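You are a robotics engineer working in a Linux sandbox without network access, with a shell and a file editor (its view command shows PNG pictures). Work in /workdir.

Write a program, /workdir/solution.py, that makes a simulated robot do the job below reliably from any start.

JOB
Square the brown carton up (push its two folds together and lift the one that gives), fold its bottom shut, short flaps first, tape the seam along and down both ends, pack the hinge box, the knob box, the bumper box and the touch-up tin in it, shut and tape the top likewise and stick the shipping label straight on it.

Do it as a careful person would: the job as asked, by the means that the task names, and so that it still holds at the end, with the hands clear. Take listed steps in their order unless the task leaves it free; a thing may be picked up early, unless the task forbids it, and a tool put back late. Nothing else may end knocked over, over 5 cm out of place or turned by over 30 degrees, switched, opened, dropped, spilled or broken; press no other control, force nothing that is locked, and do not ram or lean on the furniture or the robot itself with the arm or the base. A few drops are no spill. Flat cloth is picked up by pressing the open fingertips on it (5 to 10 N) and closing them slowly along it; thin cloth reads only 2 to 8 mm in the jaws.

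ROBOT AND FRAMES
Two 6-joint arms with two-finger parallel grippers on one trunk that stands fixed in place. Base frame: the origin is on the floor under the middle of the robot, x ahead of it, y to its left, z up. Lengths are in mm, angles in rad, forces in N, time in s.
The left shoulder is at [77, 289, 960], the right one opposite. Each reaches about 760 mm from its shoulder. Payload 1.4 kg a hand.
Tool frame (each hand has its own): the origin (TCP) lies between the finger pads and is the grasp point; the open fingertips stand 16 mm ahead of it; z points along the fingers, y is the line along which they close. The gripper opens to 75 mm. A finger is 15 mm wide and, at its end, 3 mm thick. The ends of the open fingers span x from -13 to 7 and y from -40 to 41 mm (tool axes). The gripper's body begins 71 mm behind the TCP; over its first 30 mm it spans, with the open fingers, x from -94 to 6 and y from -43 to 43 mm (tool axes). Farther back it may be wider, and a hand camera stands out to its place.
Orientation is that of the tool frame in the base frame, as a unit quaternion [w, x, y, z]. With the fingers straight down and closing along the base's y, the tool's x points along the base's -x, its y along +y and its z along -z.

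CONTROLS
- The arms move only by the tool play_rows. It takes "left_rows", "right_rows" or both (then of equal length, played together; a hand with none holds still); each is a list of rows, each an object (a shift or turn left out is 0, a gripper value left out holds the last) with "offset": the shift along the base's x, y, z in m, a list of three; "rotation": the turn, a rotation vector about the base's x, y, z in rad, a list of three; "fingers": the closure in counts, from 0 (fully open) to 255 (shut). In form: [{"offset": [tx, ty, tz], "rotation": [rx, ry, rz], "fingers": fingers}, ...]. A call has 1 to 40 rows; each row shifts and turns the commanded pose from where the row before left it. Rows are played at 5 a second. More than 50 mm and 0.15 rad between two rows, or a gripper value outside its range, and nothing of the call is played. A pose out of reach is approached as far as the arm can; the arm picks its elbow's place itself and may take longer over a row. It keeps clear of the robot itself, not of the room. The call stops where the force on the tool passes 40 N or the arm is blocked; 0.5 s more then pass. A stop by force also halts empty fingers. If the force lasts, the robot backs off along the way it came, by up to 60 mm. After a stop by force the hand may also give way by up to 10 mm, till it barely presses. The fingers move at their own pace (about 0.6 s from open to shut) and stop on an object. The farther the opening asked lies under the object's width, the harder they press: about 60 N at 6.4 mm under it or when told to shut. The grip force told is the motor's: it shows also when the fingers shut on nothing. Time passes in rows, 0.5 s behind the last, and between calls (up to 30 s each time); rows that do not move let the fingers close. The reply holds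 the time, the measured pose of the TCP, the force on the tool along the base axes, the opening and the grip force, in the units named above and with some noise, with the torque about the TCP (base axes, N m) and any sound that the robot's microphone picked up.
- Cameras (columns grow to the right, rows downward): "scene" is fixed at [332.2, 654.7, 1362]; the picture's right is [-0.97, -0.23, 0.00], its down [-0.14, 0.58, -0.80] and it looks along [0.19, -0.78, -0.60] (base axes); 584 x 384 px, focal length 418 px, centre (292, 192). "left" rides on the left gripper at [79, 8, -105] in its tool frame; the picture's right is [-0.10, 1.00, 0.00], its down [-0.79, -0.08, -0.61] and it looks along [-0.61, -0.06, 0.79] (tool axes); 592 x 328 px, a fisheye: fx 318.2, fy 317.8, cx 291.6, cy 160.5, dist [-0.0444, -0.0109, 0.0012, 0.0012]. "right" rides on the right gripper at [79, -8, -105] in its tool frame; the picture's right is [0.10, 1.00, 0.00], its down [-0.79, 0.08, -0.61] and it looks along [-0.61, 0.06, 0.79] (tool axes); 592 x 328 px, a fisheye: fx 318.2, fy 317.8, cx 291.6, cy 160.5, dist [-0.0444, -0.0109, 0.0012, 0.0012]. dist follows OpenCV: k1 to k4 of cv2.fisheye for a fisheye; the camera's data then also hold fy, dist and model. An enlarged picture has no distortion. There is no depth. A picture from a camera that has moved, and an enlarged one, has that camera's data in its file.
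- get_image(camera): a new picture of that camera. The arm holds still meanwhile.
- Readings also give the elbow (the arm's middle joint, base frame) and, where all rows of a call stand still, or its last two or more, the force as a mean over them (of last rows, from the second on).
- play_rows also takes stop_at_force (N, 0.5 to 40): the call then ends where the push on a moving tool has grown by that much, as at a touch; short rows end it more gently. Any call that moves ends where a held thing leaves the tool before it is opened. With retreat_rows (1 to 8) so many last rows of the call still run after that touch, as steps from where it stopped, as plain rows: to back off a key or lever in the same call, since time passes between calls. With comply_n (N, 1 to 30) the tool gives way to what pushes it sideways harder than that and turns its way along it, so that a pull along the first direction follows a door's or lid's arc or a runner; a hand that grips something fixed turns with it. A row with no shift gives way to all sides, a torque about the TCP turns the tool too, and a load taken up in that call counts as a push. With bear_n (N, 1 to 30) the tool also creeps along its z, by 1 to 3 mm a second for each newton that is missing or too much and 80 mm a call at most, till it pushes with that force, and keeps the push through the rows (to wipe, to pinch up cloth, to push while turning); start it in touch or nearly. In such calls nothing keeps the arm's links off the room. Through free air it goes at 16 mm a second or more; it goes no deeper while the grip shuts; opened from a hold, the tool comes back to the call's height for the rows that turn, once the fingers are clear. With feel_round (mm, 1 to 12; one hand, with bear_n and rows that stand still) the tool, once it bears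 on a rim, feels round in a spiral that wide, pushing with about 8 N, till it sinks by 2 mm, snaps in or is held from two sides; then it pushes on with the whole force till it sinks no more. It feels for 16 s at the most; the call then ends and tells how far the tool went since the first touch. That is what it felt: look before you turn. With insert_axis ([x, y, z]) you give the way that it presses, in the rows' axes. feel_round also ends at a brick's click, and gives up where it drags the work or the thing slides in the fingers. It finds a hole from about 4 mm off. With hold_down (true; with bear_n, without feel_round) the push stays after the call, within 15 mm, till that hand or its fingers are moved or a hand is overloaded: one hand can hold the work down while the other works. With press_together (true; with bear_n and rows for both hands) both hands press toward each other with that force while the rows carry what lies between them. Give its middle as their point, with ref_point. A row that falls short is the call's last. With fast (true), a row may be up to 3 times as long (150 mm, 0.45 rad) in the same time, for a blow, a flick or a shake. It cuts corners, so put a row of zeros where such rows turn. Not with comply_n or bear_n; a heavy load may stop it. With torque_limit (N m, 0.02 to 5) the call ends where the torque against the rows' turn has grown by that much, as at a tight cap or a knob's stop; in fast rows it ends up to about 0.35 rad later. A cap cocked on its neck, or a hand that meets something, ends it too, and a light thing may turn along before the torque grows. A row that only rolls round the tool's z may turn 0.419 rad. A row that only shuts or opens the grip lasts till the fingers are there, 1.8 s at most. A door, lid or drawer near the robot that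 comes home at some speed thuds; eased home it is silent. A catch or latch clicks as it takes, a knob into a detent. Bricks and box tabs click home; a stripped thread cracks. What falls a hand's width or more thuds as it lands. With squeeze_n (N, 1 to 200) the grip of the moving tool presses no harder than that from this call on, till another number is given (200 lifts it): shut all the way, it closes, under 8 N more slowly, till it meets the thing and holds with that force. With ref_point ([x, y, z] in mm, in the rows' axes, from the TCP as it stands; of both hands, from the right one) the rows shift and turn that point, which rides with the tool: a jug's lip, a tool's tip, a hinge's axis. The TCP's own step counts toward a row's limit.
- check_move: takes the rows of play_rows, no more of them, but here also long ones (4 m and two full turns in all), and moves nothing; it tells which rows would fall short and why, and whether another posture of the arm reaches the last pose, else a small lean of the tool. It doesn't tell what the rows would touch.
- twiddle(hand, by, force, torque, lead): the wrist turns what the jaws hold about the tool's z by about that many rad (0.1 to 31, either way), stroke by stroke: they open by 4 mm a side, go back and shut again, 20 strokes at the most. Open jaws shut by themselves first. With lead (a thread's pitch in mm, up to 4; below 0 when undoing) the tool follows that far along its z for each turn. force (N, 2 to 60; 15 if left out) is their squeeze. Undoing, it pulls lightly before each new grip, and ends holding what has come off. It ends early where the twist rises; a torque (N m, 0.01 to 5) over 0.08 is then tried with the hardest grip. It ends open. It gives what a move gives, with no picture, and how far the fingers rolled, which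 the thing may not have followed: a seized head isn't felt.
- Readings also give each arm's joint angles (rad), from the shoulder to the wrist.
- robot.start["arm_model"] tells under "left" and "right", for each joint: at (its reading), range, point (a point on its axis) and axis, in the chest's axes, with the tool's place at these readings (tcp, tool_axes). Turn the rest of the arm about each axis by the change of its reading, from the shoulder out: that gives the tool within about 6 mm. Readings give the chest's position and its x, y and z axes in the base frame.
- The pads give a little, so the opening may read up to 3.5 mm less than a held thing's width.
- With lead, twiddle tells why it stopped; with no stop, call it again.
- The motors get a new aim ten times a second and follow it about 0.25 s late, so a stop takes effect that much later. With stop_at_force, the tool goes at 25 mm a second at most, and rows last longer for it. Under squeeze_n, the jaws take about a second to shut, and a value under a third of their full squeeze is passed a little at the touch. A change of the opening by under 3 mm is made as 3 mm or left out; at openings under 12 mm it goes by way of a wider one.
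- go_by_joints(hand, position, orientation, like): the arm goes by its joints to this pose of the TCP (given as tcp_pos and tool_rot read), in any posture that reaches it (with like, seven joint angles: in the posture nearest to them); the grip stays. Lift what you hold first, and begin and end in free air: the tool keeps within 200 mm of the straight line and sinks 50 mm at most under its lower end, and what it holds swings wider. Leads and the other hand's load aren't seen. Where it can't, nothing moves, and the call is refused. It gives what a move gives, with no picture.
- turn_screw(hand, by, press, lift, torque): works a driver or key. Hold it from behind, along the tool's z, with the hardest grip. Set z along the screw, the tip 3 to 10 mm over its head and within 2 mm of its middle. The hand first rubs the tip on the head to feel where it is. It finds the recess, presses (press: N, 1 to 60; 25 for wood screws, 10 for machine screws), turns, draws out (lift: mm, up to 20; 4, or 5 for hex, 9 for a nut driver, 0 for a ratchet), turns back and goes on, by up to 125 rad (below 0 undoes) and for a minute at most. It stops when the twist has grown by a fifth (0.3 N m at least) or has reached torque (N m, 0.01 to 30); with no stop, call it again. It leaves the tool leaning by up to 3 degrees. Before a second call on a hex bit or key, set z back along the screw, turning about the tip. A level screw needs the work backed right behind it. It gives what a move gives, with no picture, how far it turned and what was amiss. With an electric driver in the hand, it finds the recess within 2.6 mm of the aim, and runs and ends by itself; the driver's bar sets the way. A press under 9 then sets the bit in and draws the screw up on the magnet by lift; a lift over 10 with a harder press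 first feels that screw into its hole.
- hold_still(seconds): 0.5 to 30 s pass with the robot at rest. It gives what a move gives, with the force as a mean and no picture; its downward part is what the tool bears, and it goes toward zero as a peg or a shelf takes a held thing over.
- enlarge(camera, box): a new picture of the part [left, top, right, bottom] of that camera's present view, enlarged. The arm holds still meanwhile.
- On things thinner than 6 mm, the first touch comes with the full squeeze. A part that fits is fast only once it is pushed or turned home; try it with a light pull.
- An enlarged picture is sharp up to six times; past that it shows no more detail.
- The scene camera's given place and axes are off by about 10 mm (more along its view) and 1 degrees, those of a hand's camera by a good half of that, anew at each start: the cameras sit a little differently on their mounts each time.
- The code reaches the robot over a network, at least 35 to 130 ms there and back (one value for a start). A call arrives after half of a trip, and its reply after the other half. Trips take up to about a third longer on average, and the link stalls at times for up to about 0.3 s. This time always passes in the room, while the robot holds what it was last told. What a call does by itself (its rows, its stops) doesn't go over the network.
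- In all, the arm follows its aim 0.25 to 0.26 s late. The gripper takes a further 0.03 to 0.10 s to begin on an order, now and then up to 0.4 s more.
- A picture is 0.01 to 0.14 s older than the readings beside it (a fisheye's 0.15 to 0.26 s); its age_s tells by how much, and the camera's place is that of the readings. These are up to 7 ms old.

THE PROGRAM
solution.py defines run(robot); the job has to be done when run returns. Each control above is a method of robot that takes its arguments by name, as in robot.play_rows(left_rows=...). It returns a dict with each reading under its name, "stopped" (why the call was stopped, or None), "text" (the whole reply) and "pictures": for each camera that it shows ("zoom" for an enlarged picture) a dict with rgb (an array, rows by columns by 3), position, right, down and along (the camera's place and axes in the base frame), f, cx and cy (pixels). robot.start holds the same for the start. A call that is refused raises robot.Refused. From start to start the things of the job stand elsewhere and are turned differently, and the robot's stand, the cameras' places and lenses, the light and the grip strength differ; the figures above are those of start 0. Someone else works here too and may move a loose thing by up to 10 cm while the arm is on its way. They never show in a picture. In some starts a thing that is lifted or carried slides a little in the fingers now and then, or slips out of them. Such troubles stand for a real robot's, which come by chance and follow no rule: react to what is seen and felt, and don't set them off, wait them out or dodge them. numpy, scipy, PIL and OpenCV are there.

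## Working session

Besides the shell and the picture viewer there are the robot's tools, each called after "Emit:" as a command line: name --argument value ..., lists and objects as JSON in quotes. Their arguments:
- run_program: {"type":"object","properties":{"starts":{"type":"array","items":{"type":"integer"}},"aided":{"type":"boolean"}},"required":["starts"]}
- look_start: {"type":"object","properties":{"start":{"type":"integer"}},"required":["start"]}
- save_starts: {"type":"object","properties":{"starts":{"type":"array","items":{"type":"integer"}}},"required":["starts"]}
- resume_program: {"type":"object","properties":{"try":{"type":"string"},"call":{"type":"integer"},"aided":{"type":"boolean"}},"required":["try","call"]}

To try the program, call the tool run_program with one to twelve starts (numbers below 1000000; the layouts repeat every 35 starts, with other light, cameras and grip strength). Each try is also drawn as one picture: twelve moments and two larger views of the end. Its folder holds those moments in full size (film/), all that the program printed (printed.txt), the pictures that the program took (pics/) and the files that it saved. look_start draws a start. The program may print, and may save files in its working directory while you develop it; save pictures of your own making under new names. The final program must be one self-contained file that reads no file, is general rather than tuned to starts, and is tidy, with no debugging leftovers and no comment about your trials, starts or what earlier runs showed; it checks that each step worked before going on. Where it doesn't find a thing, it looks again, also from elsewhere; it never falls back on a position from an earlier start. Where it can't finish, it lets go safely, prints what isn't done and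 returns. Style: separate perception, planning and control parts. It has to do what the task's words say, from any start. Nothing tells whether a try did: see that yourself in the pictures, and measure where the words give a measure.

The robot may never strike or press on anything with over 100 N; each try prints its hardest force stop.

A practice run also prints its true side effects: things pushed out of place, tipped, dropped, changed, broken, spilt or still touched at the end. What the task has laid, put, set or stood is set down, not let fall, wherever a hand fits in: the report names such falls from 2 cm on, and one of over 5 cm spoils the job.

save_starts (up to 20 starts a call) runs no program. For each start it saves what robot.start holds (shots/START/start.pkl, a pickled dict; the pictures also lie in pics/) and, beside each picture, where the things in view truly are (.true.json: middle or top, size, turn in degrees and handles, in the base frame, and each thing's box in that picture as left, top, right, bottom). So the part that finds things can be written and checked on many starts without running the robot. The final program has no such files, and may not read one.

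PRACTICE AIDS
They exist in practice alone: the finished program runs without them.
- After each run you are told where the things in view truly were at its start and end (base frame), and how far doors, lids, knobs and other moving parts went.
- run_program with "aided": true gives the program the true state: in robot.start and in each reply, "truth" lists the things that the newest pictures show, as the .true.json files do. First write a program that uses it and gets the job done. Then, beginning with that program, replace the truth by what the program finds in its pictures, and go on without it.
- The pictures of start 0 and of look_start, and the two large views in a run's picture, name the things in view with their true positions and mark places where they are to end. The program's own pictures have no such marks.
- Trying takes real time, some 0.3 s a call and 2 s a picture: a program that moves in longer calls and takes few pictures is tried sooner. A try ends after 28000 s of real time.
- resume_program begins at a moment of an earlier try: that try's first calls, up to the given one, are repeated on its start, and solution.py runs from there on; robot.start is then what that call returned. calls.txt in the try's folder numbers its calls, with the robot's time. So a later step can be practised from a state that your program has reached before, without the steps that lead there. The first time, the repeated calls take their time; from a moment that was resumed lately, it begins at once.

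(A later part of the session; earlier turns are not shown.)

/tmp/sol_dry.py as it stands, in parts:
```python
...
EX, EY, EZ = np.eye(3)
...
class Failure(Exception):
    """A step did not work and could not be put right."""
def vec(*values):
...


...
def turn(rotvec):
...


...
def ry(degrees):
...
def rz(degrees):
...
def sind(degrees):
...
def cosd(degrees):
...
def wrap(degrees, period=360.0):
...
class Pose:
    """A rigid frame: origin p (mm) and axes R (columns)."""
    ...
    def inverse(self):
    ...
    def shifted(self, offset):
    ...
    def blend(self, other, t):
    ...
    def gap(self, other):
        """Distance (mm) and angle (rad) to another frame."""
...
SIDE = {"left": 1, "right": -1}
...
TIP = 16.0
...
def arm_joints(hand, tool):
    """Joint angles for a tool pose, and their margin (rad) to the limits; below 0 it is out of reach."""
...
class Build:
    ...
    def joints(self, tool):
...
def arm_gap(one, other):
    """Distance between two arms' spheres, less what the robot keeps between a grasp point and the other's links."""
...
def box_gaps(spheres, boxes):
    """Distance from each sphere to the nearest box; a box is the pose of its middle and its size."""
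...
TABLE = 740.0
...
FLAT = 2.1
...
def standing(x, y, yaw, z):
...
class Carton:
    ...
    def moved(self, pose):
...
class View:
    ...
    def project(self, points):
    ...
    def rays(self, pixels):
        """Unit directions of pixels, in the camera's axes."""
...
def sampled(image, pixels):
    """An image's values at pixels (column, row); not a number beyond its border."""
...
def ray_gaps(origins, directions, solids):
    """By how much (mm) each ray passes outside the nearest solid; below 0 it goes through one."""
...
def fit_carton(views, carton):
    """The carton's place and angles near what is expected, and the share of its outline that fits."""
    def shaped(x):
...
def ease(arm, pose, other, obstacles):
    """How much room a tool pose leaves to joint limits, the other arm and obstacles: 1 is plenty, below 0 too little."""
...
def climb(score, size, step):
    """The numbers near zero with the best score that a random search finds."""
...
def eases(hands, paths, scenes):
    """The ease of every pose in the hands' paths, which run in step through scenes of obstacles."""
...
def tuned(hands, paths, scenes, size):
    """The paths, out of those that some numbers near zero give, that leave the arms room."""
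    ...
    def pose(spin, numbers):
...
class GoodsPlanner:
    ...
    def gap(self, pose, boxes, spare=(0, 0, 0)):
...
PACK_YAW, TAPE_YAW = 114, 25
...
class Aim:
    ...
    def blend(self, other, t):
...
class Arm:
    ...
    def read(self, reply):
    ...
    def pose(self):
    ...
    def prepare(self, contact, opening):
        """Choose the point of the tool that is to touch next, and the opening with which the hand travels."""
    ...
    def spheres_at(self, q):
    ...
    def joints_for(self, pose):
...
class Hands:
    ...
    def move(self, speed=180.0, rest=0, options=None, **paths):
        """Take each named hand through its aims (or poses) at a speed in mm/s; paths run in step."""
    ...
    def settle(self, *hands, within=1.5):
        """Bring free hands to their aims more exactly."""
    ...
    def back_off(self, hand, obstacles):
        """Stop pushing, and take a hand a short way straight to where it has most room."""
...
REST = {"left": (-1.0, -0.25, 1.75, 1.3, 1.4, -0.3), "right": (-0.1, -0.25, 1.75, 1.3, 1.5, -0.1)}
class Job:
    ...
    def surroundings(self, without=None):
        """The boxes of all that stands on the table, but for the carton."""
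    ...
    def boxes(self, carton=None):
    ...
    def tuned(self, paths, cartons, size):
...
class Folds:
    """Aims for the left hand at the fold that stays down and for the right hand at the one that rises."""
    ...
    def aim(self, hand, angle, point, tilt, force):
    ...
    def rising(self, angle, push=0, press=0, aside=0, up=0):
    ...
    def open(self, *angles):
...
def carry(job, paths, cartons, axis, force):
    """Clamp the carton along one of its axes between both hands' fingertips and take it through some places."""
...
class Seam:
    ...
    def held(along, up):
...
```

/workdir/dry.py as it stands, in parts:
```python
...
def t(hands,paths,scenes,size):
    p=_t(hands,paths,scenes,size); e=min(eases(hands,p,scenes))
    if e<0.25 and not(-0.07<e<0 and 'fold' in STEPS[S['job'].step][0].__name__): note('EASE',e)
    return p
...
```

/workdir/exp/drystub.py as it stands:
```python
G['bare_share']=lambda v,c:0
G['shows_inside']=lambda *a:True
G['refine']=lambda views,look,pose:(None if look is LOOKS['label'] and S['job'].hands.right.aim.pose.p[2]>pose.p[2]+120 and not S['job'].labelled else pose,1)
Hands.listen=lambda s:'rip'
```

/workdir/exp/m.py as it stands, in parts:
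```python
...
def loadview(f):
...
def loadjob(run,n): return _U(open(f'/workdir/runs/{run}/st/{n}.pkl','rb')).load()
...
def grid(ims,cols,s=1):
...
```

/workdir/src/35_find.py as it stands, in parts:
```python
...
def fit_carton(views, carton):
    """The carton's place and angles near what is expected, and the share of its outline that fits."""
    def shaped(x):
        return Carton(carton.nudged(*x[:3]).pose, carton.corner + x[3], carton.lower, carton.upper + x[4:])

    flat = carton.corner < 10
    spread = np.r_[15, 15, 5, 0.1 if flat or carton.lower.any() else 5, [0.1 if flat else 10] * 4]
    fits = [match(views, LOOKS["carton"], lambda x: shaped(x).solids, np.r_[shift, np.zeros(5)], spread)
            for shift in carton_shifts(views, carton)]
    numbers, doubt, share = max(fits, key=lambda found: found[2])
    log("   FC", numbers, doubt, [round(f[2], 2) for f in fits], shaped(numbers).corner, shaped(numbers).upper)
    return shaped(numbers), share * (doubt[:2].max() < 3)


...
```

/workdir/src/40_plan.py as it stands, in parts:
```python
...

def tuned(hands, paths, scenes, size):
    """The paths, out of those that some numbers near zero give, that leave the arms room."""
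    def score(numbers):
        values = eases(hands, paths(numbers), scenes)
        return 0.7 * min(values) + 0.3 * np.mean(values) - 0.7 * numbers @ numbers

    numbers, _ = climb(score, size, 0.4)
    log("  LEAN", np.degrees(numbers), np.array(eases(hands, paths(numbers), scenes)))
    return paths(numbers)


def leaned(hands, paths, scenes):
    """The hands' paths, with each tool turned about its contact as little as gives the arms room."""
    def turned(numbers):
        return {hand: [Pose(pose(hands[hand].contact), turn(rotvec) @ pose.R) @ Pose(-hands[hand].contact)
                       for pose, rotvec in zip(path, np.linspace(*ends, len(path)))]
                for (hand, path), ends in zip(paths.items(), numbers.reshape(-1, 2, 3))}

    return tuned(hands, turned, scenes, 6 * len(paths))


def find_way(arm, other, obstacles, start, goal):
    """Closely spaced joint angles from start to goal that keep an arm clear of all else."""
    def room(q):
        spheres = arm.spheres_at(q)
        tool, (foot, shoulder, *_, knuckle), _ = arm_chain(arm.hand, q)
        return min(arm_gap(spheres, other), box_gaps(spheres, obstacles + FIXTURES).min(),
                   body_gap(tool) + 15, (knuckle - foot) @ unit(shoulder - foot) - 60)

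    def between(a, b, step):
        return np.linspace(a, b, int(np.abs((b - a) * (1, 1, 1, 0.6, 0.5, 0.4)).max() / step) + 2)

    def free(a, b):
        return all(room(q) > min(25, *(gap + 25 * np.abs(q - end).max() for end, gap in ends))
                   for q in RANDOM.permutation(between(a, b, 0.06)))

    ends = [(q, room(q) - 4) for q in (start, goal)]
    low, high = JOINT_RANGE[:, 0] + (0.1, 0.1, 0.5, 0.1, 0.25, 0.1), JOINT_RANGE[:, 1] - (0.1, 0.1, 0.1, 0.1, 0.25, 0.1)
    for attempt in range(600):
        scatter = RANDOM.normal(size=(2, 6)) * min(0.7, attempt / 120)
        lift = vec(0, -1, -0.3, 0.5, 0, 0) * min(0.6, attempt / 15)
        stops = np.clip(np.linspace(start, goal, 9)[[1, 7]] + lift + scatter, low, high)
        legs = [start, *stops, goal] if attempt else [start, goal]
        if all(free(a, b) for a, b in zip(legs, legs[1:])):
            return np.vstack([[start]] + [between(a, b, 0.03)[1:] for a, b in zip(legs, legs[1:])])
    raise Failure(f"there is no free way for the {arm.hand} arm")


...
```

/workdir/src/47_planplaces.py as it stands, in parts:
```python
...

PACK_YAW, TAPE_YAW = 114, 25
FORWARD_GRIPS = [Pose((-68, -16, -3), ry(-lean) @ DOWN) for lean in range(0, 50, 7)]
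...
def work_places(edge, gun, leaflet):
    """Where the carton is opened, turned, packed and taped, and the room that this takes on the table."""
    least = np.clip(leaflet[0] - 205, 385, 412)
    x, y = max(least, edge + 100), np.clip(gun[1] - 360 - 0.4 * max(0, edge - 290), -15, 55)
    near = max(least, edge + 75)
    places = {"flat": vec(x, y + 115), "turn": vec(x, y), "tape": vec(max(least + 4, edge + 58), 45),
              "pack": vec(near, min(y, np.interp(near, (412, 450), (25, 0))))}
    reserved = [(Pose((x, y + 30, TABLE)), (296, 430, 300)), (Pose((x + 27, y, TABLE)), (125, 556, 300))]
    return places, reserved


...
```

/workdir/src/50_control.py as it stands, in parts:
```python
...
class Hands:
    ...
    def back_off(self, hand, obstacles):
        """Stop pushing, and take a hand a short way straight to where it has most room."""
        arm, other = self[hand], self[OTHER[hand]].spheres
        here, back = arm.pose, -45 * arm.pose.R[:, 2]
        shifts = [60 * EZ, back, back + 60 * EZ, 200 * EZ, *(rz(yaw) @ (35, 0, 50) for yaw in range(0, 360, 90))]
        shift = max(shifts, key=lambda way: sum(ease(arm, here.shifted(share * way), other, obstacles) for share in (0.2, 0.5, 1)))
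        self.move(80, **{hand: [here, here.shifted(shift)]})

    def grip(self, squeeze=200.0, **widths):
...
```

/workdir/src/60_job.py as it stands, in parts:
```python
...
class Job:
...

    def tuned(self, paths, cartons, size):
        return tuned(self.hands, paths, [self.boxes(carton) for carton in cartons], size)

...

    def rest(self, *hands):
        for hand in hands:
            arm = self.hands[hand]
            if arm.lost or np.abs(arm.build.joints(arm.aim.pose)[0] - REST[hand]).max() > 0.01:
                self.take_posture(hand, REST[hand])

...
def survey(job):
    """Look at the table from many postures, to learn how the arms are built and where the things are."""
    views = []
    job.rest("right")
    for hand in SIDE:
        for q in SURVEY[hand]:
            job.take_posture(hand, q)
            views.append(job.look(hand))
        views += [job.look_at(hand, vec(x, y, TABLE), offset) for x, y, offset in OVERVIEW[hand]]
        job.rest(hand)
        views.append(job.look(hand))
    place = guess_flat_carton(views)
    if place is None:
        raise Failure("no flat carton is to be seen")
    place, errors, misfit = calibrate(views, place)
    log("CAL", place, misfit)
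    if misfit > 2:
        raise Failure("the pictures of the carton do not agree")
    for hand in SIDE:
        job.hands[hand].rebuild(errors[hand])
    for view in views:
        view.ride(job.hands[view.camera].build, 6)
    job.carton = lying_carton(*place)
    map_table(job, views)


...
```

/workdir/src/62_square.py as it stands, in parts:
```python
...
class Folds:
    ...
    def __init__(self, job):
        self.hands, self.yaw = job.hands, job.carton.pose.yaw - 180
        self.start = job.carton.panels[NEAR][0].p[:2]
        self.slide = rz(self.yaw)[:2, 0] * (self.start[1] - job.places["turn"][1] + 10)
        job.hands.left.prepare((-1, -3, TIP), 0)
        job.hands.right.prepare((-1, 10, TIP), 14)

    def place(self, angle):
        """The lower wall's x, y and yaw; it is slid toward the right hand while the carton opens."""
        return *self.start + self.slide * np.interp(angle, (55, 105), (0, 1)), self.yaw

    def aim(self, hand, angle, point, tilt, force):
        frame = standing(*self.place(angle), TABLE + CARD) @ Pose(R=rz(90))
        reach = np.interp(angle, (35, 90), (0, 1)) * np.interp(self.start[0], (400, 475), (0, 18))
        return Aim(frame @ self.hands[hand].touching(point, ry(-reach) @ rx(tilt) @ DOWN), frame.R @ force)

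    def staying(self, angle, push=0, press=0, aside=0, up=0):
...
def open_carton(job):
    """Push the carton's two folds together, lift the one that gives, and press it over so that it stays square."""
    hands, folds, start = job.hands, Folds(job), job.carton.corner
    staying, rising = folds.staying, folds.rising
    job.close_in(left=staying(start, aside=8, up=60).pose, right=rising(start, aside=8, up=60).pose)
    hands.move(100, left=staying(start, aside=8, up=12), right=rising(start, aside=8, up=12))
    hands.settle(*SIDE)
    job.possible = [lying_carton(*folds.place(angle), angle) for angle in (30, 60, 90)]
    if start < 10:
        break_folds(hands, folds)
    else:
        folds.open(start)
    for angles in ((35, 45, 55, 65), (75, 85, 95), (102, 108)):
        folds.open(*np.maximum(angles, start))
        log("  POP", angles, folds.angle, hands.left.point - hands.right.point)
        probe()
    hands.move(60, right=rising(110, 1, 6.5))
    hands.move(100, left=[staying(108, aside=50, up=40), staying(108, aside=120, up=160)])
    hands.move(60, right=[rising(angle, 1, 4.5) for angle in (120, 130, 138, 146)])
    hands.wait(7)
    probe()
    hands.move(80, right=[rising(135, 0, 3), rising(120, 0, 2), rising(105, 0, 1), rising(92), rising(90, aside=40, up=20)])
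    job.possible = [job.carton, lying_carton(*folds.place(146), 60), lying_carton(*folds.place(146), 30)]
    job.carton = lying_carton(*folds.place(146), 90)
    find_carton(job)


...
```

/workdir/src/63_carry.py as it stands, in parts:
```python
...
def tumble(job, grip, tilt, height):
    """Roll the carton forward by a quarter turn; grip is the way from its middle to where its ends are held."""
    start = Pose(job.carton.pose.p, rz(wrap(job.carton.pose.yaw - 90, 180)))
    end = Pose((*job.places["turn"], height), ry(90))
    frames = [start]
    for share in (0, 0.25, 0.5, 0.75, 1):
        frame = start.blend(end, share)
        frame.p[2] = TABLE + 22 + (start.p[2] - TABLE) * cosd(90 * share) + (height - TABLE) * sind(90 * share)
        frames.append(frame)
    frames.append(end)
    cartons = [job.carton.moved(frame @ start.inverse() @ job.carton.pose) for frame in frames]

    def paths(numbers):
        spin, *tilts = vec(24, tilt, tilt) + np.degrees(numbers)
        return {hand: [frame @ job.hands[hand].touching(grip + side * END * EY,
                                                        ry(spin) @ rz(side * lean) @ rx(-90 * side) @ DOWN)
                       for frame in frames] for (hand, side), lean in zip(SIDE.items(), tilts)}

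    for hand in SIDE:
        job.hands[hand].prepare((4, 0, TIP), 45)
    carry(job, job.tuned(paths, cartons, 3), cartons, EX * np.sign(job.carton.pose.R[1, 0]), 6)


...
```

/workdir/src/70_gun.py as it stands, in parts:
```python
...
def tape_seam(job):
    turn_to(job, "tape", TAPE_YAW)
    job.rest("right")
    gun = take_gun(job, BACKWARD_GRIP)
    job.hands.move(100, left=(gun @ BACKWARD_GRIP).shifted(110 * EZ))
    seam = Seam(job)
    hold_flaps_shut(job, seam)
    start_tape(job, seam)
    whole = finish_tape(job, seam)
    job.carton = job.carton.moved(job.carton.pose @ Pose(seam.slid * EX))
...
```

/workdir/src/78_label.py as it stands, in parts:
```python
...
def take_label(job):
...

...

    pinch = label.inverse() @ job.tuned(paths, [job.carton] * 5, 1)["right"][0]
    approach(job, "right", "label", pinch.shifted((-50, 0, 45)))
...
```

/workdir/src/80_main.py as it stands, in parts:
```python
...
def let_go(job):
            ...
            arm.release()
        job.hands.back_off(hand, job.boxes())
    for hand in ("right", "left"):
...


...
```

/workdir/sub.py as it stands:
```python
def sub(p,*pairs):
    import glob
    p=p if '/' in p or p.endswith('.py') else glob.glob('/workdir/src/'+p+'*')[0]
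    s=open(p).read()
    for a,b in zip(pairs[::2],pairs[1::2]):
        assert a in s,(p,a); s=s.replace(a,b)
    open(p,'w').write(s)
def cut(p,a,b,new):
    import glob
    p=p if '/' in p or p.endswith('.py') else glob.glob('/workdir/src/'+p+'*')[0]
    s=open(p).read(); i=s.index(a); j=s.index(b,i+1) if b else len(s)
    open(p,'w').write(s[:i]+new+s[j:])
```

```bash
cd /workdir && W=170 ./lg 070_start38 385 485 "FC|T#|==|FAIL|AT" | sed -E 's/\] \[[0-9. ]*\] \[\(/] [(/; s/[A-Z]{2,3}=-?[0-9]+ //g' | cut -c1-105; W=110 ./lg 070_start38 408 414 "aim"; echo; W=170 ./lg 070_start63 232 290 "FC|T#|==|FAIL|AT" | sed -E 's/\] \[[0-9. ]*\] \[\(/] [(/; s/[A-Z]{2,3}=-?[0-9]+ //g' | cut -c1-105; W=110 ./lg 070_start63 241 248 "aim"
```

```text
 FC [3.3 -0.5 1.6 -0.8 0. 0.8 3.6 0.] [(0.95), (0.95), (0.19)] 86.73885622799612 [88.9 91.5 93.6 90.]
 FC [-39.8 -4.4 3.6 0.1 0. 0. 1.5 -0.] [(0.72), (0.73), (0.73)] 87.66533718006598 [88.9 90.7 91.5 90.]
 T#403 C=[414.0, 16.0, 915.0] yaw -89.0 tilt 180
== 12 roll_over [(0, 0, 0), 35, 828.7] @403 t774.5
 FC [3. 0.7 -0.1 -0. 1.7 2.5 -0.1 0.] [(0.81), (0.81), (0.84)] 93.24838110222736 [1.7 2.5 -0.1 0.]
 FC [45.4 -2.7 -1.6 5.7 0. 0. 3. 0.] [(0.91), (0.78), (0.8)] 92.40796130756574 [88.9 91.5 96.6 90.]
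FAIL the carton has not rolled over 2 ['roll_over']
 FC [-2. -0.4 -0.1 0.7 0. 1. 0.5 0.] [(0.46), (0.48), (0.21)] 93.15235956748609 [88.9 92.5 97.1 90.]
 FC [-0.2 2.4 0.3 -1.1 0. 0.1 -1.2 0.2] [(0.58), (0.58), (0.58)] 91.35252271392783 [88.9 91.7 95.4 90.2]
 FC [55.4 1.9 -1.3 0. 2.5 -4.5 0. 0.] [(0.37), (0.75), (0.72)] 88.65224974930803 [2.5 -4.5 0. 0.]
 FC [54.6 -2.7 -1.8 2.3 2.9 0. 0. 0.] [(0.78), (0.78), (0.7)] 93.65315640729109 [91.8 91.7 95.4 90.2]
 T#457 C=[430.0, 18.0, 742.0] yaw -92.0 tilt 0
== 13 roll_over [(-22, 0, 25), 30, 792.55] @457 t877.5
 AT [55.4 1.9] -25.3
 FC [4.9 8.2 -4.6 0. -3.5 4.1 1.8 -9.6] [(0.62), (0.62), (0.66)] 88.65827048479686 [-1. -0.4 1.8 -9.5]
 FC [-50.3 6. 21.1 0. -4. 4.5 2.2 -9.6] [(0.17), (0.62), (0.63)] 88.65609635491603 [-1.5 0. 2.2 -9.6]
 AT [4.9 8.2] -4.6
#410 t790.1 l aim [389.5 145.2 853.7] err [-2.6 1.1 -3.7] [-0. 0.6 -0.2] P [1.1 -1.4 0.4] w 44.8 g 5
#410 t790.1 r aim [397.1 -122.1 853.7] err [-6.1 2.6 -3.2] [0. 0.8 0.5] P [0.6 -1.1 0.6] w 44.8 g 6
#412 t792.1 l aim [389.5 145.2 853.7] err [-1.9 -0.4 -2.4] [0. 0.4 -0.1] P [1. -1.2 0.5] w 44.8 g 12
#412 t792.1 r aim [397.1 -122.1 853.7] err [-3.7 2.1 -3.] [-0. 0.6 0.] P [-0.3 -1.3 -0.2] w 44.8 g 17
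#413 t793.1 l aim [389.5 145.2 853.7] err [0.3 -0.6 0.7] [-0.1 -0.4 0.2] P [0. -0.4 -0.3] w 44.8 g 17
#413 t793.1 r aim [397.1 -122.1 853.7] err [1.9 0.5 2.] [-0.2 -0.6 -0.] P [-0.4 -1.6 -0.4] w 44.8 g 13
#414 t794.7 l aim [389.8 135.2 853.7] err [3.6 0.9 1.5] [-0.2 -0.3 0.7] P [0.2 -6.7 -0.2] w 45.2 g 17
#414 t794.7 r aim [396.8 -112.1 853.7] err [0.6 -0.9 0.3] [0.2 -0.2 -0.1] P [-0.1 5.5 -0.5] w 44.8 g 14

 FC [-0.4 16.8 -1.7 4. 2.7 2.3 -2. -0.1] [(0.91), (0.93), (0.69)] 93.98692778233455 [2.7 2.3 -2. -0.1]
 FC [-44.6 -26.7 -1.8 0. -0. -0. -0. 0.] [(0.03), (0.27), (0.07)] 2.058331937574281 [0. 0. -0. 0.]
 FC [-3.4 16. -0.1 4.4 -3.1 -3.3 0. 0.] [(0.33), (0.34), (0.28)] 64.35682194203524 [-3.1 -3.3 0. 0.]
 FC [-31. 11.2 -0.1 -4.3 6.6 -5.6 -0.2 0.] [(0.21), (0.28), (0.11)] 25.66880240043151 [6.6 -5.6 -0.2 0.]
 T#235 C=[493.0, 30.0, 742.0] yaw -89.0 tilt 0
== 6 square_up @235 t405.1
 FC [4.2 -25. -0.3 -2.8 -6.1 0. 4. -0.1] [(0.49), (0.64), (0.64)] 91.16906350430459 [-3.4 2.3 2.1 -0.2]
 FC [34.6 -5.7 -2.8 -10.7 4.5 -8.2 -4.9 -5.1] [(0.79), (0.81), (0.76)] 83.24160278346253 [7.3 -5.9 -6.8 -
FAIL the carton has not rolled over 2 ['roll_over']
 FC [-1.3 7.4 0.8 -4.5 -0.8 12.1 1.9 1.] [(0.89), (0.89), (0.89)] 78.72678540848723 [6.4 6.2 -4.9 -4.2]
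 FC [0. 6.5 0.4 5. -5. 0. 4. 1.2] [(0.82), (0.76), (0.57)] 83.7149607773379 [1.5 6.2 -0.9 -3.]
 FC [-13.1 -33.2 1.1 -4.4 4.4 6.7 1. -3.1] [(0.34), (0.44), (0.4)] 74.30960392257359 [10.9 12.9 -3.9 -7.2
 T#284 C=[390.0, 23.0, 876.0] yaw -88.0 tilt 90
== 7 roll_over [(0, 0, 25), 24, 876.7] @284 t514.7
 AT [0. 6.5] 0.4
#242 t419.1 l aim [496.9 165.1 853.7] err [-1.8 0.5 -3.5] [-0.1 0.6 0.1] P [0.2 -0.3 0.1] w 44.6 g 12
#242 t419.1 r aim [500.5 -102.2 853.7] err [-3.6 -2.1 -4.8] [0. 1.8 0.5] P [0.9 1.2 0.8] w 44.6 g 10
#244 t421.2 l aim [496.9 165.1 853.7] err [-0. 0.5 -3.9] [-0. 0.4 0.3] P [-0.1 -0.4 0.] w 44.6 g 19
#244 t421.2 r aim [500.5 -102.2 853.7] err [1.3 0.9 -0.2] [-0.1 -0. 0.1] P [0.3 0.4 0.5] w 44.6 g 23
#245 t422.2 l aim [496.9 165.1 853.7] err [0.1 -0. -1.] [0.1 -0.3 -0.] P [0.1 -0.4 0.1] w 44.6 g 19
#246 t423.9 l aim [497.1 155.1 853.7] err [2.2 0.6 1.2] [0.2 -0.4 0.1] P [0.1 -6.4 0.6] w 44.6 g 21
#246 t423.9 r aim [500.4 -92.2 853.7] err [3.2 0.4 1.3] [-0.1 -0.8 -0.4] P [-0. 6.3 0.4] w 44.6 g 21
#247 t429.3 l aim [511. 148.3 898.7] err [0.7 -0.8 0.4] [0.5 -0.3 0.] P [-1.4 -5.7 0.7] w 44.6 g 22
#247 t429.3 r aim [511. -99.1 898.7] err [0.5 0.5 -7.5] [-1.3 -1.4 0.4] P [0.4 6.5 0.2] w 44.6 g 13
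#248 t432.2 l aim [511. 178.3 876.7] err [2.6 -0.3 0.8] [0.3 -0.9 -0.] P [-0.4 -0.1 0.1] w 44.6 g 11
#248 t432.2 r aim [511. -129.1 876.7] err [3. -0.1 -4.4] [-0.2 -1. -0.1] P [-1. 0.2 -0.1] w 44.6 g 12
```

```bash
cd /workdir && cat > exp/fc.py <<'E'
exec(open('/workdir/exp/m.py').read())
import os,re
log=lambda *a:None
def events(run):
    """(last view number, number of views) of each carton fit"""
    ns=sorted(int(f[-8:-4]) for f in glob.glob(f'/workdir/runs/{run}/st/v*.pkl')); out=[]; n=0; prev=''
    for l in open(f'/workdir/runs/{run}/log.txt'):
        if l[0]=='#': n=int(l.split()[0][1:])
        if ' FC ' in l and ' FC ' not in prev:
            i=next((i for i,m in enumerate(ns) if m>n),None)
            if i: out.append(ns[i-1:i+1])
        prev=l
    return out
def case(run,ns):
    job,T=loadjob(run,ns[-1]); return job,T,[loadview(f'/workdir/runs/{run}/st/v{n:04d}.pkl') for n in ns]
def draw(v,cs):
    im=v.rgb.copy(); uv=np.mgrid[:328:2,:592:2][::-1].reshape(2,-1).T
    for c,col in zip(cs,((0,255,255),(255,0,255),(255,255,0),(0,0,255))):
        ins=(ray_gaps(v.pose.p,v.rays(uv)@v.pose.R.T,c.solids)<0).reshape(164,296).astype(np.uint8)
        cv2.drawContours(im,[2*k for k in cv2.findContours(ins,cv2.RETR_EXTERNAL,cv2.CHAIN_APPROX_NONE)[0]],-1,col,1)
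    return im
if __name__=='__main__' and sys.argv[1:]:
    ims=[]
    for run,n in zip(sys.argv[1::2],sys.argv[2::2]):
        ns=min(events(run),key=lambda e:abs(e[-1]-int(n))); job,T,vs=case(run,ns)
        f=[fit_carton(vs,c) for c in [job.carton]+job.possible]; print(ns,[round(x[1],2) for x in f]); ims+=[draw(v,[x[0] for x in f]) for v in vs]
    grid(ims,2,0.8)
E
python3 exp/fc.py 070_start38 422 070_start63 255
```

```text
[419, 422] [np.float64(0.84), np.float64(0.91)]
[252, 255] [np.float64(0.64), np.float64(0.81)]
```

View /workdir/v/a.png

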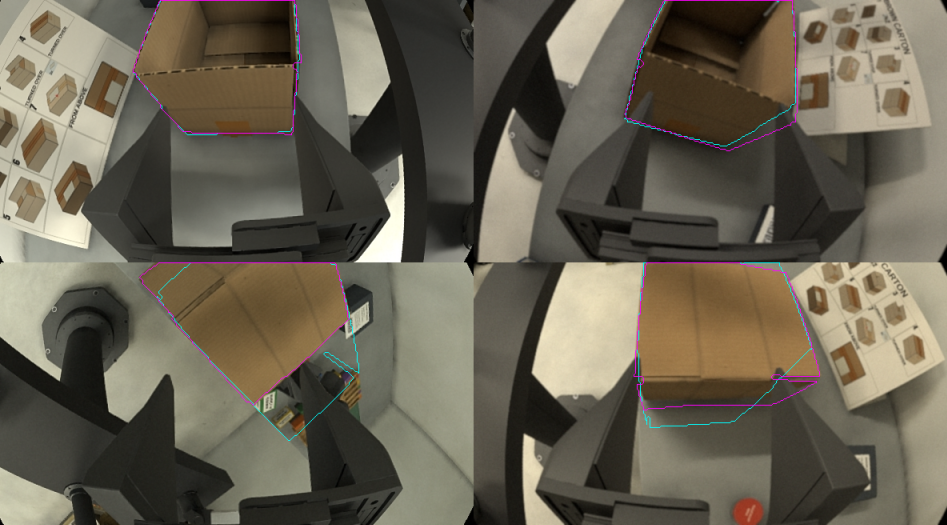

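```bash
cd /workdir && cat > /tmp/a.py <<'E'
import sys; sys.argv=sys.argv[:1]
exec(open('/workdir/exp/fc.py').read())
def evenness(view, carton):
    middle,size=carton.hull
    top=middle.p[2]+np.abs(middle.R[2])@size/2
    pts=[standing(*middle.p[:2],carton.pose.yaw,top)((x,y,0)) for x in range(-100,101,10) for y in range(-65,66,10)]
    light=sampled(np.where(view.hidden,np.nan,view.light),view.project(pts)); light=light[np.isfinite(light)]
    return np.divide(*np.percentile(light,(10,90))) if len(light)>30 else np.nan
res={'lying':[],'open':[]}
for run in sorted(glob.glob('runs/070_*')+glob.glob('runs/068_*')):
    run=run[5:]
    for ns in events(run):
        try: job,T=loadjob(run,ns[-1])
        except Exception: continue
        c=job.carton
        if c is None or c.corner<80 or run=='070_start38' and ns[0]>425: continue
        kind='lying' if abs(c.pose.R[2,2])<0.5 else 'open' if c.upper.max()<20 else None
        if kind:
            vs=case(run,ns)[2]; res[kind].append((round(float(np.nanmin([evenness(v,c) for v in vs])),2),run[-7:],ns[-1]))
for k,r in res.items():
    r.sort(); print(k,len(r),r[:4],r[len(r)//2],r[-4:])
E
python3 /tmp/a.py 2>&1 | tail -3; python3 exp/rr.py 070_start63 070_start55 070_start67 | cut -c1-520
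```

```text
lying 31 [(0.49, 'start64', 322), (0.57, '_start8', 366), (0.57, 'start39', 479), (0.6, 'start17', 1300)] (0.91, 'start57', 548) [(0.94, 'start55', 214), (0.95, 'start17', 202), (0.95, 'start63', 235), (0.96, '_start8', 148)]
open 63 [(0.16, 'start38', 422), (0.17, '_start5', 272), (0.17, '_start8', 167), (0.17, 'start38', 198)] (0.21, 'start39', 278) [(0.25, 'start61', 435), (0.26, 'start10', 585), (0.27, 'start49', 522), (0.74, 'start63', 255)]

start63 H-0.8 -141,6,-49 *-134,2,-44p7 *-131,-3,-20p8 -131,-2,-19p8 -131,-1,-17p8 -131,0,-15p8 -131,0,-12p8 -136,-2,-11 -132,-2,15 -115,2,13 *-112,0,12 -112,-2,13 *-62,-2,12 -60,-2,12 -58,-3,12 -57,-3,12 ****84,-0,9 *113,-0,10 *88,11,9 87,11,10 82,12,5 79,14,1 74,18,3 83,16,4 98,12,7 95,12,7 96,11,7 95,10,8 94,10,7 89,10,6 83,10,-2 FAIL the tape gun's roller is stuck 4 ['tape_seam' SNAP
start63 H-0.6 -144,8,-52 -136,-0,-43p5 -124,0,-41p6 -106,0,-36p6 -104,-2,-18p6 -105,-2,-16p6 -105,-3,-14p5 FAIL the tape has not taken on the carton's end 3 
start63 H-0.3 -140,7,-50 *-133,-3,-36p5 *-133,-2,-27p7 -132,0,-19p7 -132,0,-16p7 *-132,-0,-11p7 -133,-0,-11 -133,-3,21 -116,0,18 -110,-4,18 *-108,-5,20 *-61,-5,18 -59,-5,19 -58,-5,19 ****84,0,13 *114,0,4 FAIL the left hand cannot reach [ 683.  147. 1098. SNAP
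start55 H0.5 -144,13,-58 -134,-1,-39p7 -119,-3,-36p7 -113,-4,-33p7 -112,-4,-25p6 -112,-4,-19p6 -112,-3,-16p6 -112,-3,-12p6 FAIL the tape has not taken on the carton's end 3  FAIL the tape gun has been moved 4 ['tape_seam', '
start55 H0.7 -142,9,-53 *-132,6,-52p5 *-130,-5,-16p8 -130,-4,-16p8 -130,-1,-14p8 -135,-4,-9 -130,-3,18 -116,-4,19 *-114,-1,11 -114,-3,13 *-62,-2,11 -61,-1,11 -59,-2,11 -58,-2,12 *****91,-1,6 *114,-2,6 148,-2,-6 135,2,-14 *133,3,-13p-6 *131,3,-25p-5 132,3,-30p-6 131,4,-36p-6 131,3,-40p-6 131,3,-43p-6 129,4,-47 130,4,-74 140,-2,-62p-4 188,-2,-61 SNAP
start55 H1.2 -145,9,-53 *-130,2,-44p6 *-130,-2,-25p8 -130,0,-20p8 *-130,1,-18p8 -130,1,-15p8 -130,2,-11p8 -135,-0,-9 -134,-2,15 -116,-1,16 -112,-1,14 *-113,-4,15 *-61,-3,14 -61,-3,14 *-57,-3,13 -56,-4,15 ****87,3,7 *108,4,7 145,3,-6 *134,8,-13 136,7,-12p-6 134,6,-23p-4 *134,6,-33p-4 134,7,-38p-4 134,7,-42p-4 131,5,-42 132,6,-76 146,2,-60p-5 186,3,-64 SNAP
start67 H0.7 -139,10,-56 -133,-4,-36p5 -125,-4,-37p5 -114,-3,-35p5 -113,-5,-18p5 -113,-5,-18p5 -113,-4,-11p5 FAIL the tape has not taken on the carton's end 3 
start67 H1.1 -139,7,-56 *-134,-6,-36p6 -134,-8,-24p7 *-133,-8,-16p7 -133,-7,-13p7 -134,-7,-12 -133,-7,22 -117,-9,23 -115,-4,13 *-113,-5,15 *-62,-6,14 -61,-7,13 *-59,-7,14 -58,-7,14 ****87,-7,9 *110,-8,9 146,-6,-4 136,-3,-1 137,-4,-7 *136,-2,-9p-7 *135,-2,-26p-4 135,-2,-37p-4 135,-2,-38p-4 *135,-2,-44p-4 134,-3,-43 134,-3,-73 SNAP 141,-9,-52p-5 186,-8,-55
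start67 H1.1 -141,8,-51 *-134,0,-43p6 *-133,-9,-19p8 *-133,-8,-15p8 -134,-8,-16 -133,-8,21 -119,-6,19 -114,-5,16 *-113,-6,18 *-60,-6,17 *-58,-7,17 -57,-8,17 ****88,-4,11 *109,-2,11 149,-2,-4 *140,1,-10 140,2,-10p-7 *140,1,-24p-6 140,2,-29p-5 *140,2,-40p-5 140,1,-46p-4 138,0,-46 138,0,-73 150,-3,-54p-5 188,-2,-62 SNAP
```

```bash
cd /workdir && W=112 ./lg 070_start63 393 402 "l aim|TEXT"; cat > /tmp/a.py <<'E'
exec(open('/workdir/exp/m.py').read())
for n in (395,396,397,399):
    job,T=loadjob('070_start63',n); a=job.hands.left
    print(n,a.q,arm_joints('left',a.command)[0]-a.q,'leaf',box_gaps(a.spheres,job.fixed[:1]).min().round(),'gap',arm_gap(a.spheres,job.hands.right.spheres).round())
print(job.places,job.edge,job.carton.pose.p,job.carton.pose.yaw,job.fixed[0][0].p)
E
python3 /tmp/a.py; grep -n -B12 "not taken" runs/070_start55/log.txt | grep -E "l aim" | cut -c1-60 | head -3;  grep -A8 HOLD runs/070_start55/log.txt | head -9 | grep aim | sed 's/  */ /g'| cut -c1-110; grep -A8 HOLD runs/070_start67/log.txt | head -9 | grep aim | sed 's/  */ /g'| cut -c1-110
```

```text
#393 t768.3 l aim [404.8 27.1 941.2] err [-7.6 -7.3 0.5] [-1.1 1.1 -1.5] P [0.3 1.1 -10.3] w 21.8 g 46
 TEXT 394 heard: rip, rip, rip, rip
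#394 t775.2 l aim [526.9 84.7 941.2] err [-3.2 -1.8 -3.3] [-0.3 0.5 -0.9] P [0.3 0.3 -7.1] w 21.8 g 21
 TEXT 395 heard: rip
#395 t776.7 l aim [547.7 94.5 941.2] err [2.1 0.8 -1.9] [-0.2 -0.6 -0.8] P [0.2 -0.2 -7.3] w 21.8 g 25
 TEXT 396 heard: rip
#396 t779.4 l aim [573.7 106.7 927.2] err [-51.1 -12.1 10.9] [-4.9 17.6 0.9] P [-2.5 -1.5 -11.1] w 21.8 g 32
#397 t780.8 l aim [573.7 106.7 922.3] err [-52.2 -12.8 17.3] [-5.3 18.6 0.6] P [-2.1 -1.3 -11.4] w 21.8 g 34
#398 t782.2 l aim [573.7 106.7 916.6] err [-57.3 -13.9 17.9] [-6. 21.7 0.5] P [-1.8 -0.8 -11.6] w 22.1 g 26
#399 t783.6 l aim [573.7 106.7 913.1] err [-60.7 -13.6 16.9] [-6.1 24. 0.5] P [-1.1 -0.3 -10.8] w 22.4 g 18
#400 t785.0 l aim [571.8 105.8 911.1] err [-65.4 -11.1 20.7] [-6.1 24. -0.9] P [-2.1 -1.4 -10.2] w 22.4 g 22
#401 t786.3 l aim [571.8 105.8 905.3] err [-56. -8.7 27.6] [-4.6 15.7 -2.3] P [0.6 -0.2 -6.1] w 22.1 g 33
#402 t787.9 l aim [571.8 105.8 899.] err [-41.1 -6.4 37.7] [-3.6 9.1 -2.5] P [-0.5 -2.5 -8.5] w 21.8 g 12
395 [-0.02  1.03  0.67 -0.08  0.42  0.81] [-0.01  0.03  0.01 -0.01 -0.   -0.07] leaf 278.0 gap 88.0
396 [-0.04  1.21  0.48  0.09  0.41  0.99] [ 0.    0.06 -0.04  0.01 -0.   -0.14] leaf 219.0 gap 76.0
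397 [-0.04  1.24  0.43  0.12  0.41  1.  ] [ 0.    0.04  0.01 -0.02  0.   -0.16] leaf 215.0 gap 74.0
399 [-0.04  1.29  0.4   0.16  0.4   1.03] [ 0.    0.01  0.04 -0.08  0.01 -0.18] leaf 197.0 gap 71.0
{'flat': array([486.  , 139.56]), 'turn': array([486.  ,  24.56]), 'tape': array([444.,  45.]), 'pack': array([461.,   0.])} 386.0 [442.78  45.03 876.7 ] 25.225817800272782 [964.88 107.58 849.61]
329-#331 t649.0 l aim [298.7 -17.3 886.2] err [20.2  5.4  9.
332-#332 t650.6 l aim [298.7 -17.3 896.9] err [20.4  6.3  7.
334-#333 t652.0 l aim [298.7 -17.3 903.2] err [20.8  6.6  7.
#323 t637.5 l aim [271.5 -31.1 889.2] err [ -6.6 11.6 -14.3] [2.8 0.9 0.4] P [ 1.5 -2.7 -1.2] w 21.8 g 39
#324 t638.9 l aim [290.2 -21.6 886.2] err [ -6.8 11.1 -15.2] [2.4 1.3 0.3] P [ 0.7 -1.5 -0.1] w 21.8 g 38
#326 t641.4 l aim [290.2 -21.6 886.2] err [-1.9 2.4 -4.6] [0.6 0.3 0.2] P [ 0.8 -0.1 -1.1] w 21.8 g 38
#327 t642.9 l aim [290.2 -21.6 886.2] err [-1.7 0.7 -2.1] [ 0.2 0.2 -0.1] P [ 5.6 -6.9 -8.3] w 21.8 g 38
#328 t644.2 l aim [290.2 -21.6 886.2] err [-0.4 -0.5 0.5] [-0.1 0.1 -0. ] P [ 5.7 -6.8 -8.2] w 21.8 g 37
#329 t646.2 l aim [296.4 -18.4 886.2] err [ 2. -0.1 3.6] [-0. -0.7 -0.9] P [ 8.2 -0.8 -4.6] w 21.8 g 52
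#329 t646.2 r aim [457.5 63.4 929.2] err [ 5.4 -1.9 -0.6] [ 0.6 -1.8 0.6] P [ -3.3 -1.8 -11.8] w 75.0 g 89
#327 t614.9 l aim [265.4 -28.4 889.2] err [ -3.9 8.8 -14.1] [ 2.2 1.3 -0.2] P [-0.7 0.8 2.3] w 21.8 g 38
#328 t616.2 l aim [284.4 -19.5 886.2] err [ -0.8 10.2 -12.5] [2.1 0.8 0.4] P [-0.8 0.2 1.8] w 21.8 g 44
#330 t618.7 l aim [284.4 -19.5 886.2] err [-2.1 -1.7 -1.1] [ 0.6 -0. -0.5] P [ 4.6 -5.4 -8.3] w 21.8 g 33
#331 t620.1 l aim [284.4 -19.5 886.2] err [-1.4 -2.5 -3. ] [-0.2 0.4 -0. ] P [ 0.4 0.3 -0.3] w 21.8 g 38
#332 t621.5 l aim [284.4 -19.5 886.2] err [ 1.7 -6.1 7.2] [-1.4 -0.6 -0.1] P [ 3.5 -6. -6.9] w 21.8 g 32
#333 t623.5 l aim [290.7 -16.5 886.2] err [ 4.5 -2.3 6.5] [-0.9 -1. -0.3] P [3.5 3.8 0.9] w 21.8 g 52
#333 t623.5 r aim [454.3 60.2 929.2] err [-4.2 -0.6 0.8] [0.8 0.3 1.2] P [ -2.1 -1.7 -12.3] w 74.9 g 89
```

```bash
cd /workdir && cat > /tmp/e.py <<'E'
from sub import *
# tumble: tripod grip, free end place
sub('63','''    end = Pose((*job.places["turn"], height), ry(90))
    frames = [start]
    for share in (0, 0.25, 0.5, 0.75, 1):
        frame = start.blend(end, share)
        frame.p[2] = TABLE + 22 + (start.p[2] - TABLE) * cosd(90 * share) + (height - TABLE) * sind(90 * share)
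        frames.append(frame)
    frames.append(end)
    cartons = [job.carton.moved(frame @ start.inverse() @ job.carton.pose) for frame in frames]

    def paths(numbers):
        spin, *tilts = vec(24, tilt, tilt) + np.degrees(numbers)
''','''
    def frames(numbers):
        end = Pose((*job.places["turn"] + np.clip(120 * numbers[3:], (-25, -45), (25, 45)), height), ry(90))
        lifted = [start.blend(end, angle / 90) for angle in (0, 22, 45, 68, 90)]
        for frame in lifted:
            frame.p[2] = TABLE + 22 + (start.p[2] - TABLE) * frame.R[2, 2] - (height - TABLE) * frame.R[2, 0]
        return [start, *lifted, end]

    def cartons(numbers):
        return [job.carton.moved(frame @ start.inverse() @ job.carton.pose) for frame in frames(numbers)]

    def paths(numbers):
        spin, *tilts = vec(24, tilt, tilt) + np.degrees(numbers[:3])
''','''for frame in frames] for (hand''','''for frame in frames(numbers)] for (hand''',
'''    for hand in SIDE:
        job.hands[hand].prepare((4, 0, TIP), 45)
    carry(job, job.tuned(paths, cartons, 3), cartons, EX * np.sign(job.carton.pose.R[1, 0]), 6)
''','''    job.hands.left.prepare((4, 0, TIP), 54)
    job.hands.right.prepare((4, 0, TIP), 0)
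    best = job.tuned(paths, cartons, 5)
    carry(job, paths(best), cartons(best), EX * np.sign(job.carton.pose.R[1, 0]), 6.5)
''','''where its ends are held."""''','''where its ends are held.

    Two fingertips on one end and one on the other hold it so that it cannot swivel.
    """''')
cut('40','def tuned','def find_way','''def tuned(hands, paths, scenes, size):
    """The numbers near zero for which the hands' paths through the scenes leave the arms room."""
    def score(numbers):
        values = eases(hands, paths(numbers), scenes(numbers))
        return 0.7 * min(values) + 0.3 * np.mean(values) - 0.7 * numbers @ numbers

    best = climb(score, size, 0.4)[0]
    log("  LEAN", np.degrees(best), np.array(eases(hands, paths(best), scenes(best))))
    return best


def leaned(hands, paths, scenes):
    """The hands' paths, with each tool turned about its contact as little as gives the arms room."""
    def turned(numbers):
        return {hand: [Pose(pose(hands[hand].contact), turn(rotvec) @ pose.R) @ Pose(-hands[hand].contact)
                       for pose, rotvec in zip(path, np.linspace(*ends, len(path)))]
                for (hand, path), ends in zip(paths.items(), numbers.reshape(-1, 2, 3))}

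    return turned(tuned(hands, turned, lambda numbers: scenes, 6 * len(paths)))


''')
sub('60','''tuned(self.hands, paths, [self.boxes(carton) for carton in cartons], size)''','''tuned(self.hands, paths, lambda numbers: list(map(self.boxes, cartons(numbers))), size)''')
sub('78','''label.inverse() @ job.tuned(paths, [job.carton] * 5, 1)["right"][0]''','''label.inverse() @ paths(job.tuned(paths, lambda numbers: [job.carton] * 5, 1))["right"][0]''')
sub('dry.py','''e=min(eases(hands,p,scenes))''','''e=min(eases(hands,paths(p),scenes(p)))''')
# squaring beside the feeder
sub('62','''        job.hands.right.prepare((-1, 10, TIP), 14)
''','''        job.hands.right.prepare((-1, 10, TIP), 14)
        self.pitch = dict.fromkeys(SIDE, 0)
        while self.pitch["right"] < 24 and self.room(job) < 12:
            self.pitch["right"] += 4
        log("  PITCH", self.pitch, self.room(job))

    def room(self, job):
        """How near the right arm comes to other things while it is down at its fold."""
        arm = self.hands.right
        return box_gaps(arm.spheres_at(arm.joints_for(self.rising(FLAT, aside=8).pose)), job.surroundings()).min()
''','''reach = np.interp(angle, (35, 90), (0, 1)) * np.interp(self.start[0], (400, 475), (0, 18))''','''pitch = np.interp(angle, (35, 90), (self.pitch[hand], np.interp(self.start[0], (400, 475), (0, 18))))''','ry(-reach)','ry(-pitch)',
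'''    hands.settle(*SIDE)
    job.possible = [lying''','''    hands.settle(*SIDE)
    if max(arm.pose.gap(arm.aim.pose)[0] for arm in hands.arms.values()) > 10:
        raise Failure("something is in the way beside the carton")
    job.possible = [lying''')
# open top or plain wall
sub('35','''    return shaped(numbers), share * (doubt[:2].max() < 3)
''','''    found = shaped(numbers)
    lying, hollow = abs(found.pose.R[2, 2]) < 0.5, evenness(views, found) < 0.4
    odd = found.corner > 80 and (hollow if lying else not hollow and found.upper.max() < 25)
    return found, share * (doubt[:2].max() < 3) - 0.25 * odd


def evenness(views, carton):
    """How evenly lit the top of the carton's place is: near 1 for a wall, far less for an opening."""
    middle, size = carton.hull
    top = standing(*middle.p[:2], middle.yaw, middle.p[2] + np.abs(middle.R[2]) @ size / 2)
    points = top(list(itertools.product(range(-100, 101, 10), range(-65, 66, 10), [0])))
    lights = [sampled(np.where(view.hidden, np.nan, view.light), view.project(points)) for view in views]
    return min([np.divide(*np.nanpercentile(light, (10, 90))) for light in lights if np.isfinite(light).sum() > 30] + [1])
''')
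# tape place on a far table
sub('47','''edge + 58), 45)''','''edge + 45), 45)''','''PACK_YAW, TAPE_YAW = 114, 25''','''PACK_YAW = 114''')
sub('70','''"tape", TAPE_YAW)''','''"tape", np.interp(job.places["tape"][0], (410, 435), (25, 32)))''')
sub('50','''        shift = max(shifts, key=lambda way: sum(ease(arm, here.shifted(share * way), other, obstacles) for share in (0.2, 0.5, 1)))
        self.move(80, **{hand: [here, here.shifted(shift)]})
''','''
        def merit(shift):
            poses = [here.shifted(share * shift) for share in (0.2, 0.5, 1)]
            return arm.build.joints(poses[-1])[1] > 0, sum(ease(arm, pose, other, obstacles) for pose in poses)

        self.move(80, **{hand: [here, here.shifted(max(shifts, key=merit))]})
''')
sub('60','''    def rest(self, *hands):
        for hand in hands:
            arm = self.hands[hand]
            if arm.lost or np.abs(arm.build.joints(arm.aim.pose)[0] - REST[hand]).max() > 0.01:
''','''    def resting(self, hand):
        arm = self.hands[hand]
        return np.abs(arm.build.joints(arm.aim.pose)[0] - REST[hand]).max() < 0.08

    def rest(self, *hands):
        for hand in hands:
            if self.hands[hand].lost or not self.resting(hand):
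''')
sub('80','''        job.hands.back_off(hand, job.boxes())''','''        if not job.resting(hand):
            job.hands.back_off(hand, job.boxes())''')
E
PYTHONPATH=. python3 /tmp/e.py
(./dryall 28 29 7 13 >/dev/null 2>&1 &) ; cat > /tmp/a.py <<'E'
exec(open('/workdir/exp/m.py').read())
import re
ims=[]
for s in (61,55,67,39,52,49):
    run=f'070_start{s}'; n=0; ns=sorted(int(f[-8:-4]) for f in glob.glob(f'runs/{run}/st/v*.pkl')); out=[]
    for l in open(f'runs/{run}/log.txt'):
        if l[0]=='#': n=int(l.split()[0][1:])
        if l.startswith('  IN'):
            m=next(k for k in ns if k>n); v=loadview(f'runs/{run}/st/v{m:04d}.pkl'); job,T=loadjob(run,m); out.append(l.split()[-1])
            if 'yellow' in l:
                c=T['brown carton']; C=Pose(c['centre'],rz(c['yaw']+180)); C=C.shifted(C.R@(0,87,0))
                out.append([(k[:4],*C.inverse()(T[k]['centre']).round().tolist(),wrap(T[k]['yaw']-c['yaw'],180)) for k in ('knob box','bumper box')]); ims.append(v.rgb[:260,130:470])
    print(s,*out)
grid(ims,3,0.8)
E
python3 /tmp/a.py; W=112 ./lg 070_start61 516 527 "r aim"
```

```text
61 1496 2019 [('knob', -3.0, -57.0, -21.0, 1.0), ('bump', 5.0, 57.0, -34.0, 0.0)]
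55 1370 1591 [('knob', -8.0, -59.0, -21.0, 0.0), ('bump', -5.0, 55.0, -34.0, 2.0)] 1560 2604
67 1451 1881 [('knob', 4.0, -58.0, -21.0, 0.0), ('bump', 2.0, 57.0, -34.0, 0.0)] 1483 2648
39 1321 1718 [('knob', 3.0, -57.0, -21.0, -1.0), ('bump', 4.0, 58.0, -34.0, 0.0)] 1673 2728
52 1294 1734 [('knob', -2.0, -58.0, -20.0, 0.0), ('bump', -2.0, 62.0, -32.0, 1.0)] 1565 2690
49 1362 1402 [('knob', -4.0, -59.0, -21.0, 1.0), ('bump', -6.0, 59.0, -34.0, 1.0)] 1448 2536
#516 t1046.3 r aim [385.8 -16. 860.] err [-3.4 -4.1 -8.1] [-1.5 0.5 0.2] P [0. 0.1 1.6] w 51.8 g 15
#518 t1048.5 r aim [385.8 -16. 860.] err [0.9 -4. -6.5] [-1.2 0.2 -0.3] P [-0.3 0.5 1.2] w 51.8 g 36
#519 t1049.5 r aim [385.8 -16. 860.] err [0.3 -1.2 -2.] [-0.1 0.3 0.3] P [-0.1 0.4 1.4] w 51.8 g 37
#520 t1050.6 r aim [385.8 -16. 860.] err [0.7 0.5 -0.6] [0. 0.1 0.4] P [-0.1 0.2 1.8] w 51.8 g 24
#521 t1052.2 r aim [385.8 -16. 815.] err [-1.1 0.7 1.9] [0.2 -0.1 -0.] P [0. 0.1 1.9] w 51.8 g 9
#522 t1053.7 r aim [385.8 -16. 788.4] err [-3.1 -1.4 -0.8] [-0.3 0.8 -0.] P [0.2 0.3 1.8] w 51.8 g 25
#524 t1055.8 r aim [385.8 -16. 788.4] err [-1.1 -0.7 -0.9] [-0.2 0.3 -0.1] P [0.2 0.2 2.1] w 51.8 g 26
#525 t1056.9 r aim [385.8 -16. 788.4] err [-1.4 -0.4 -0.9] [-0.3 0.2 -0.] P [0.2 0.2 2.3] w 51.8 g 27
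#526 t1057.9 r aim [385.8 -16. 788.4] err [-0.3 1.7 2.] [0.3 -0.2 0.2] P [0.3 0.2 1.6] w 51.8 g 26
#527 t1059.2 r aim [385.8 -16. 776.4] err [0. 3.3 8.6] [0.4 -0.6 0.5] P [0.7 0.9 -2.] w 51.8 g 15
```

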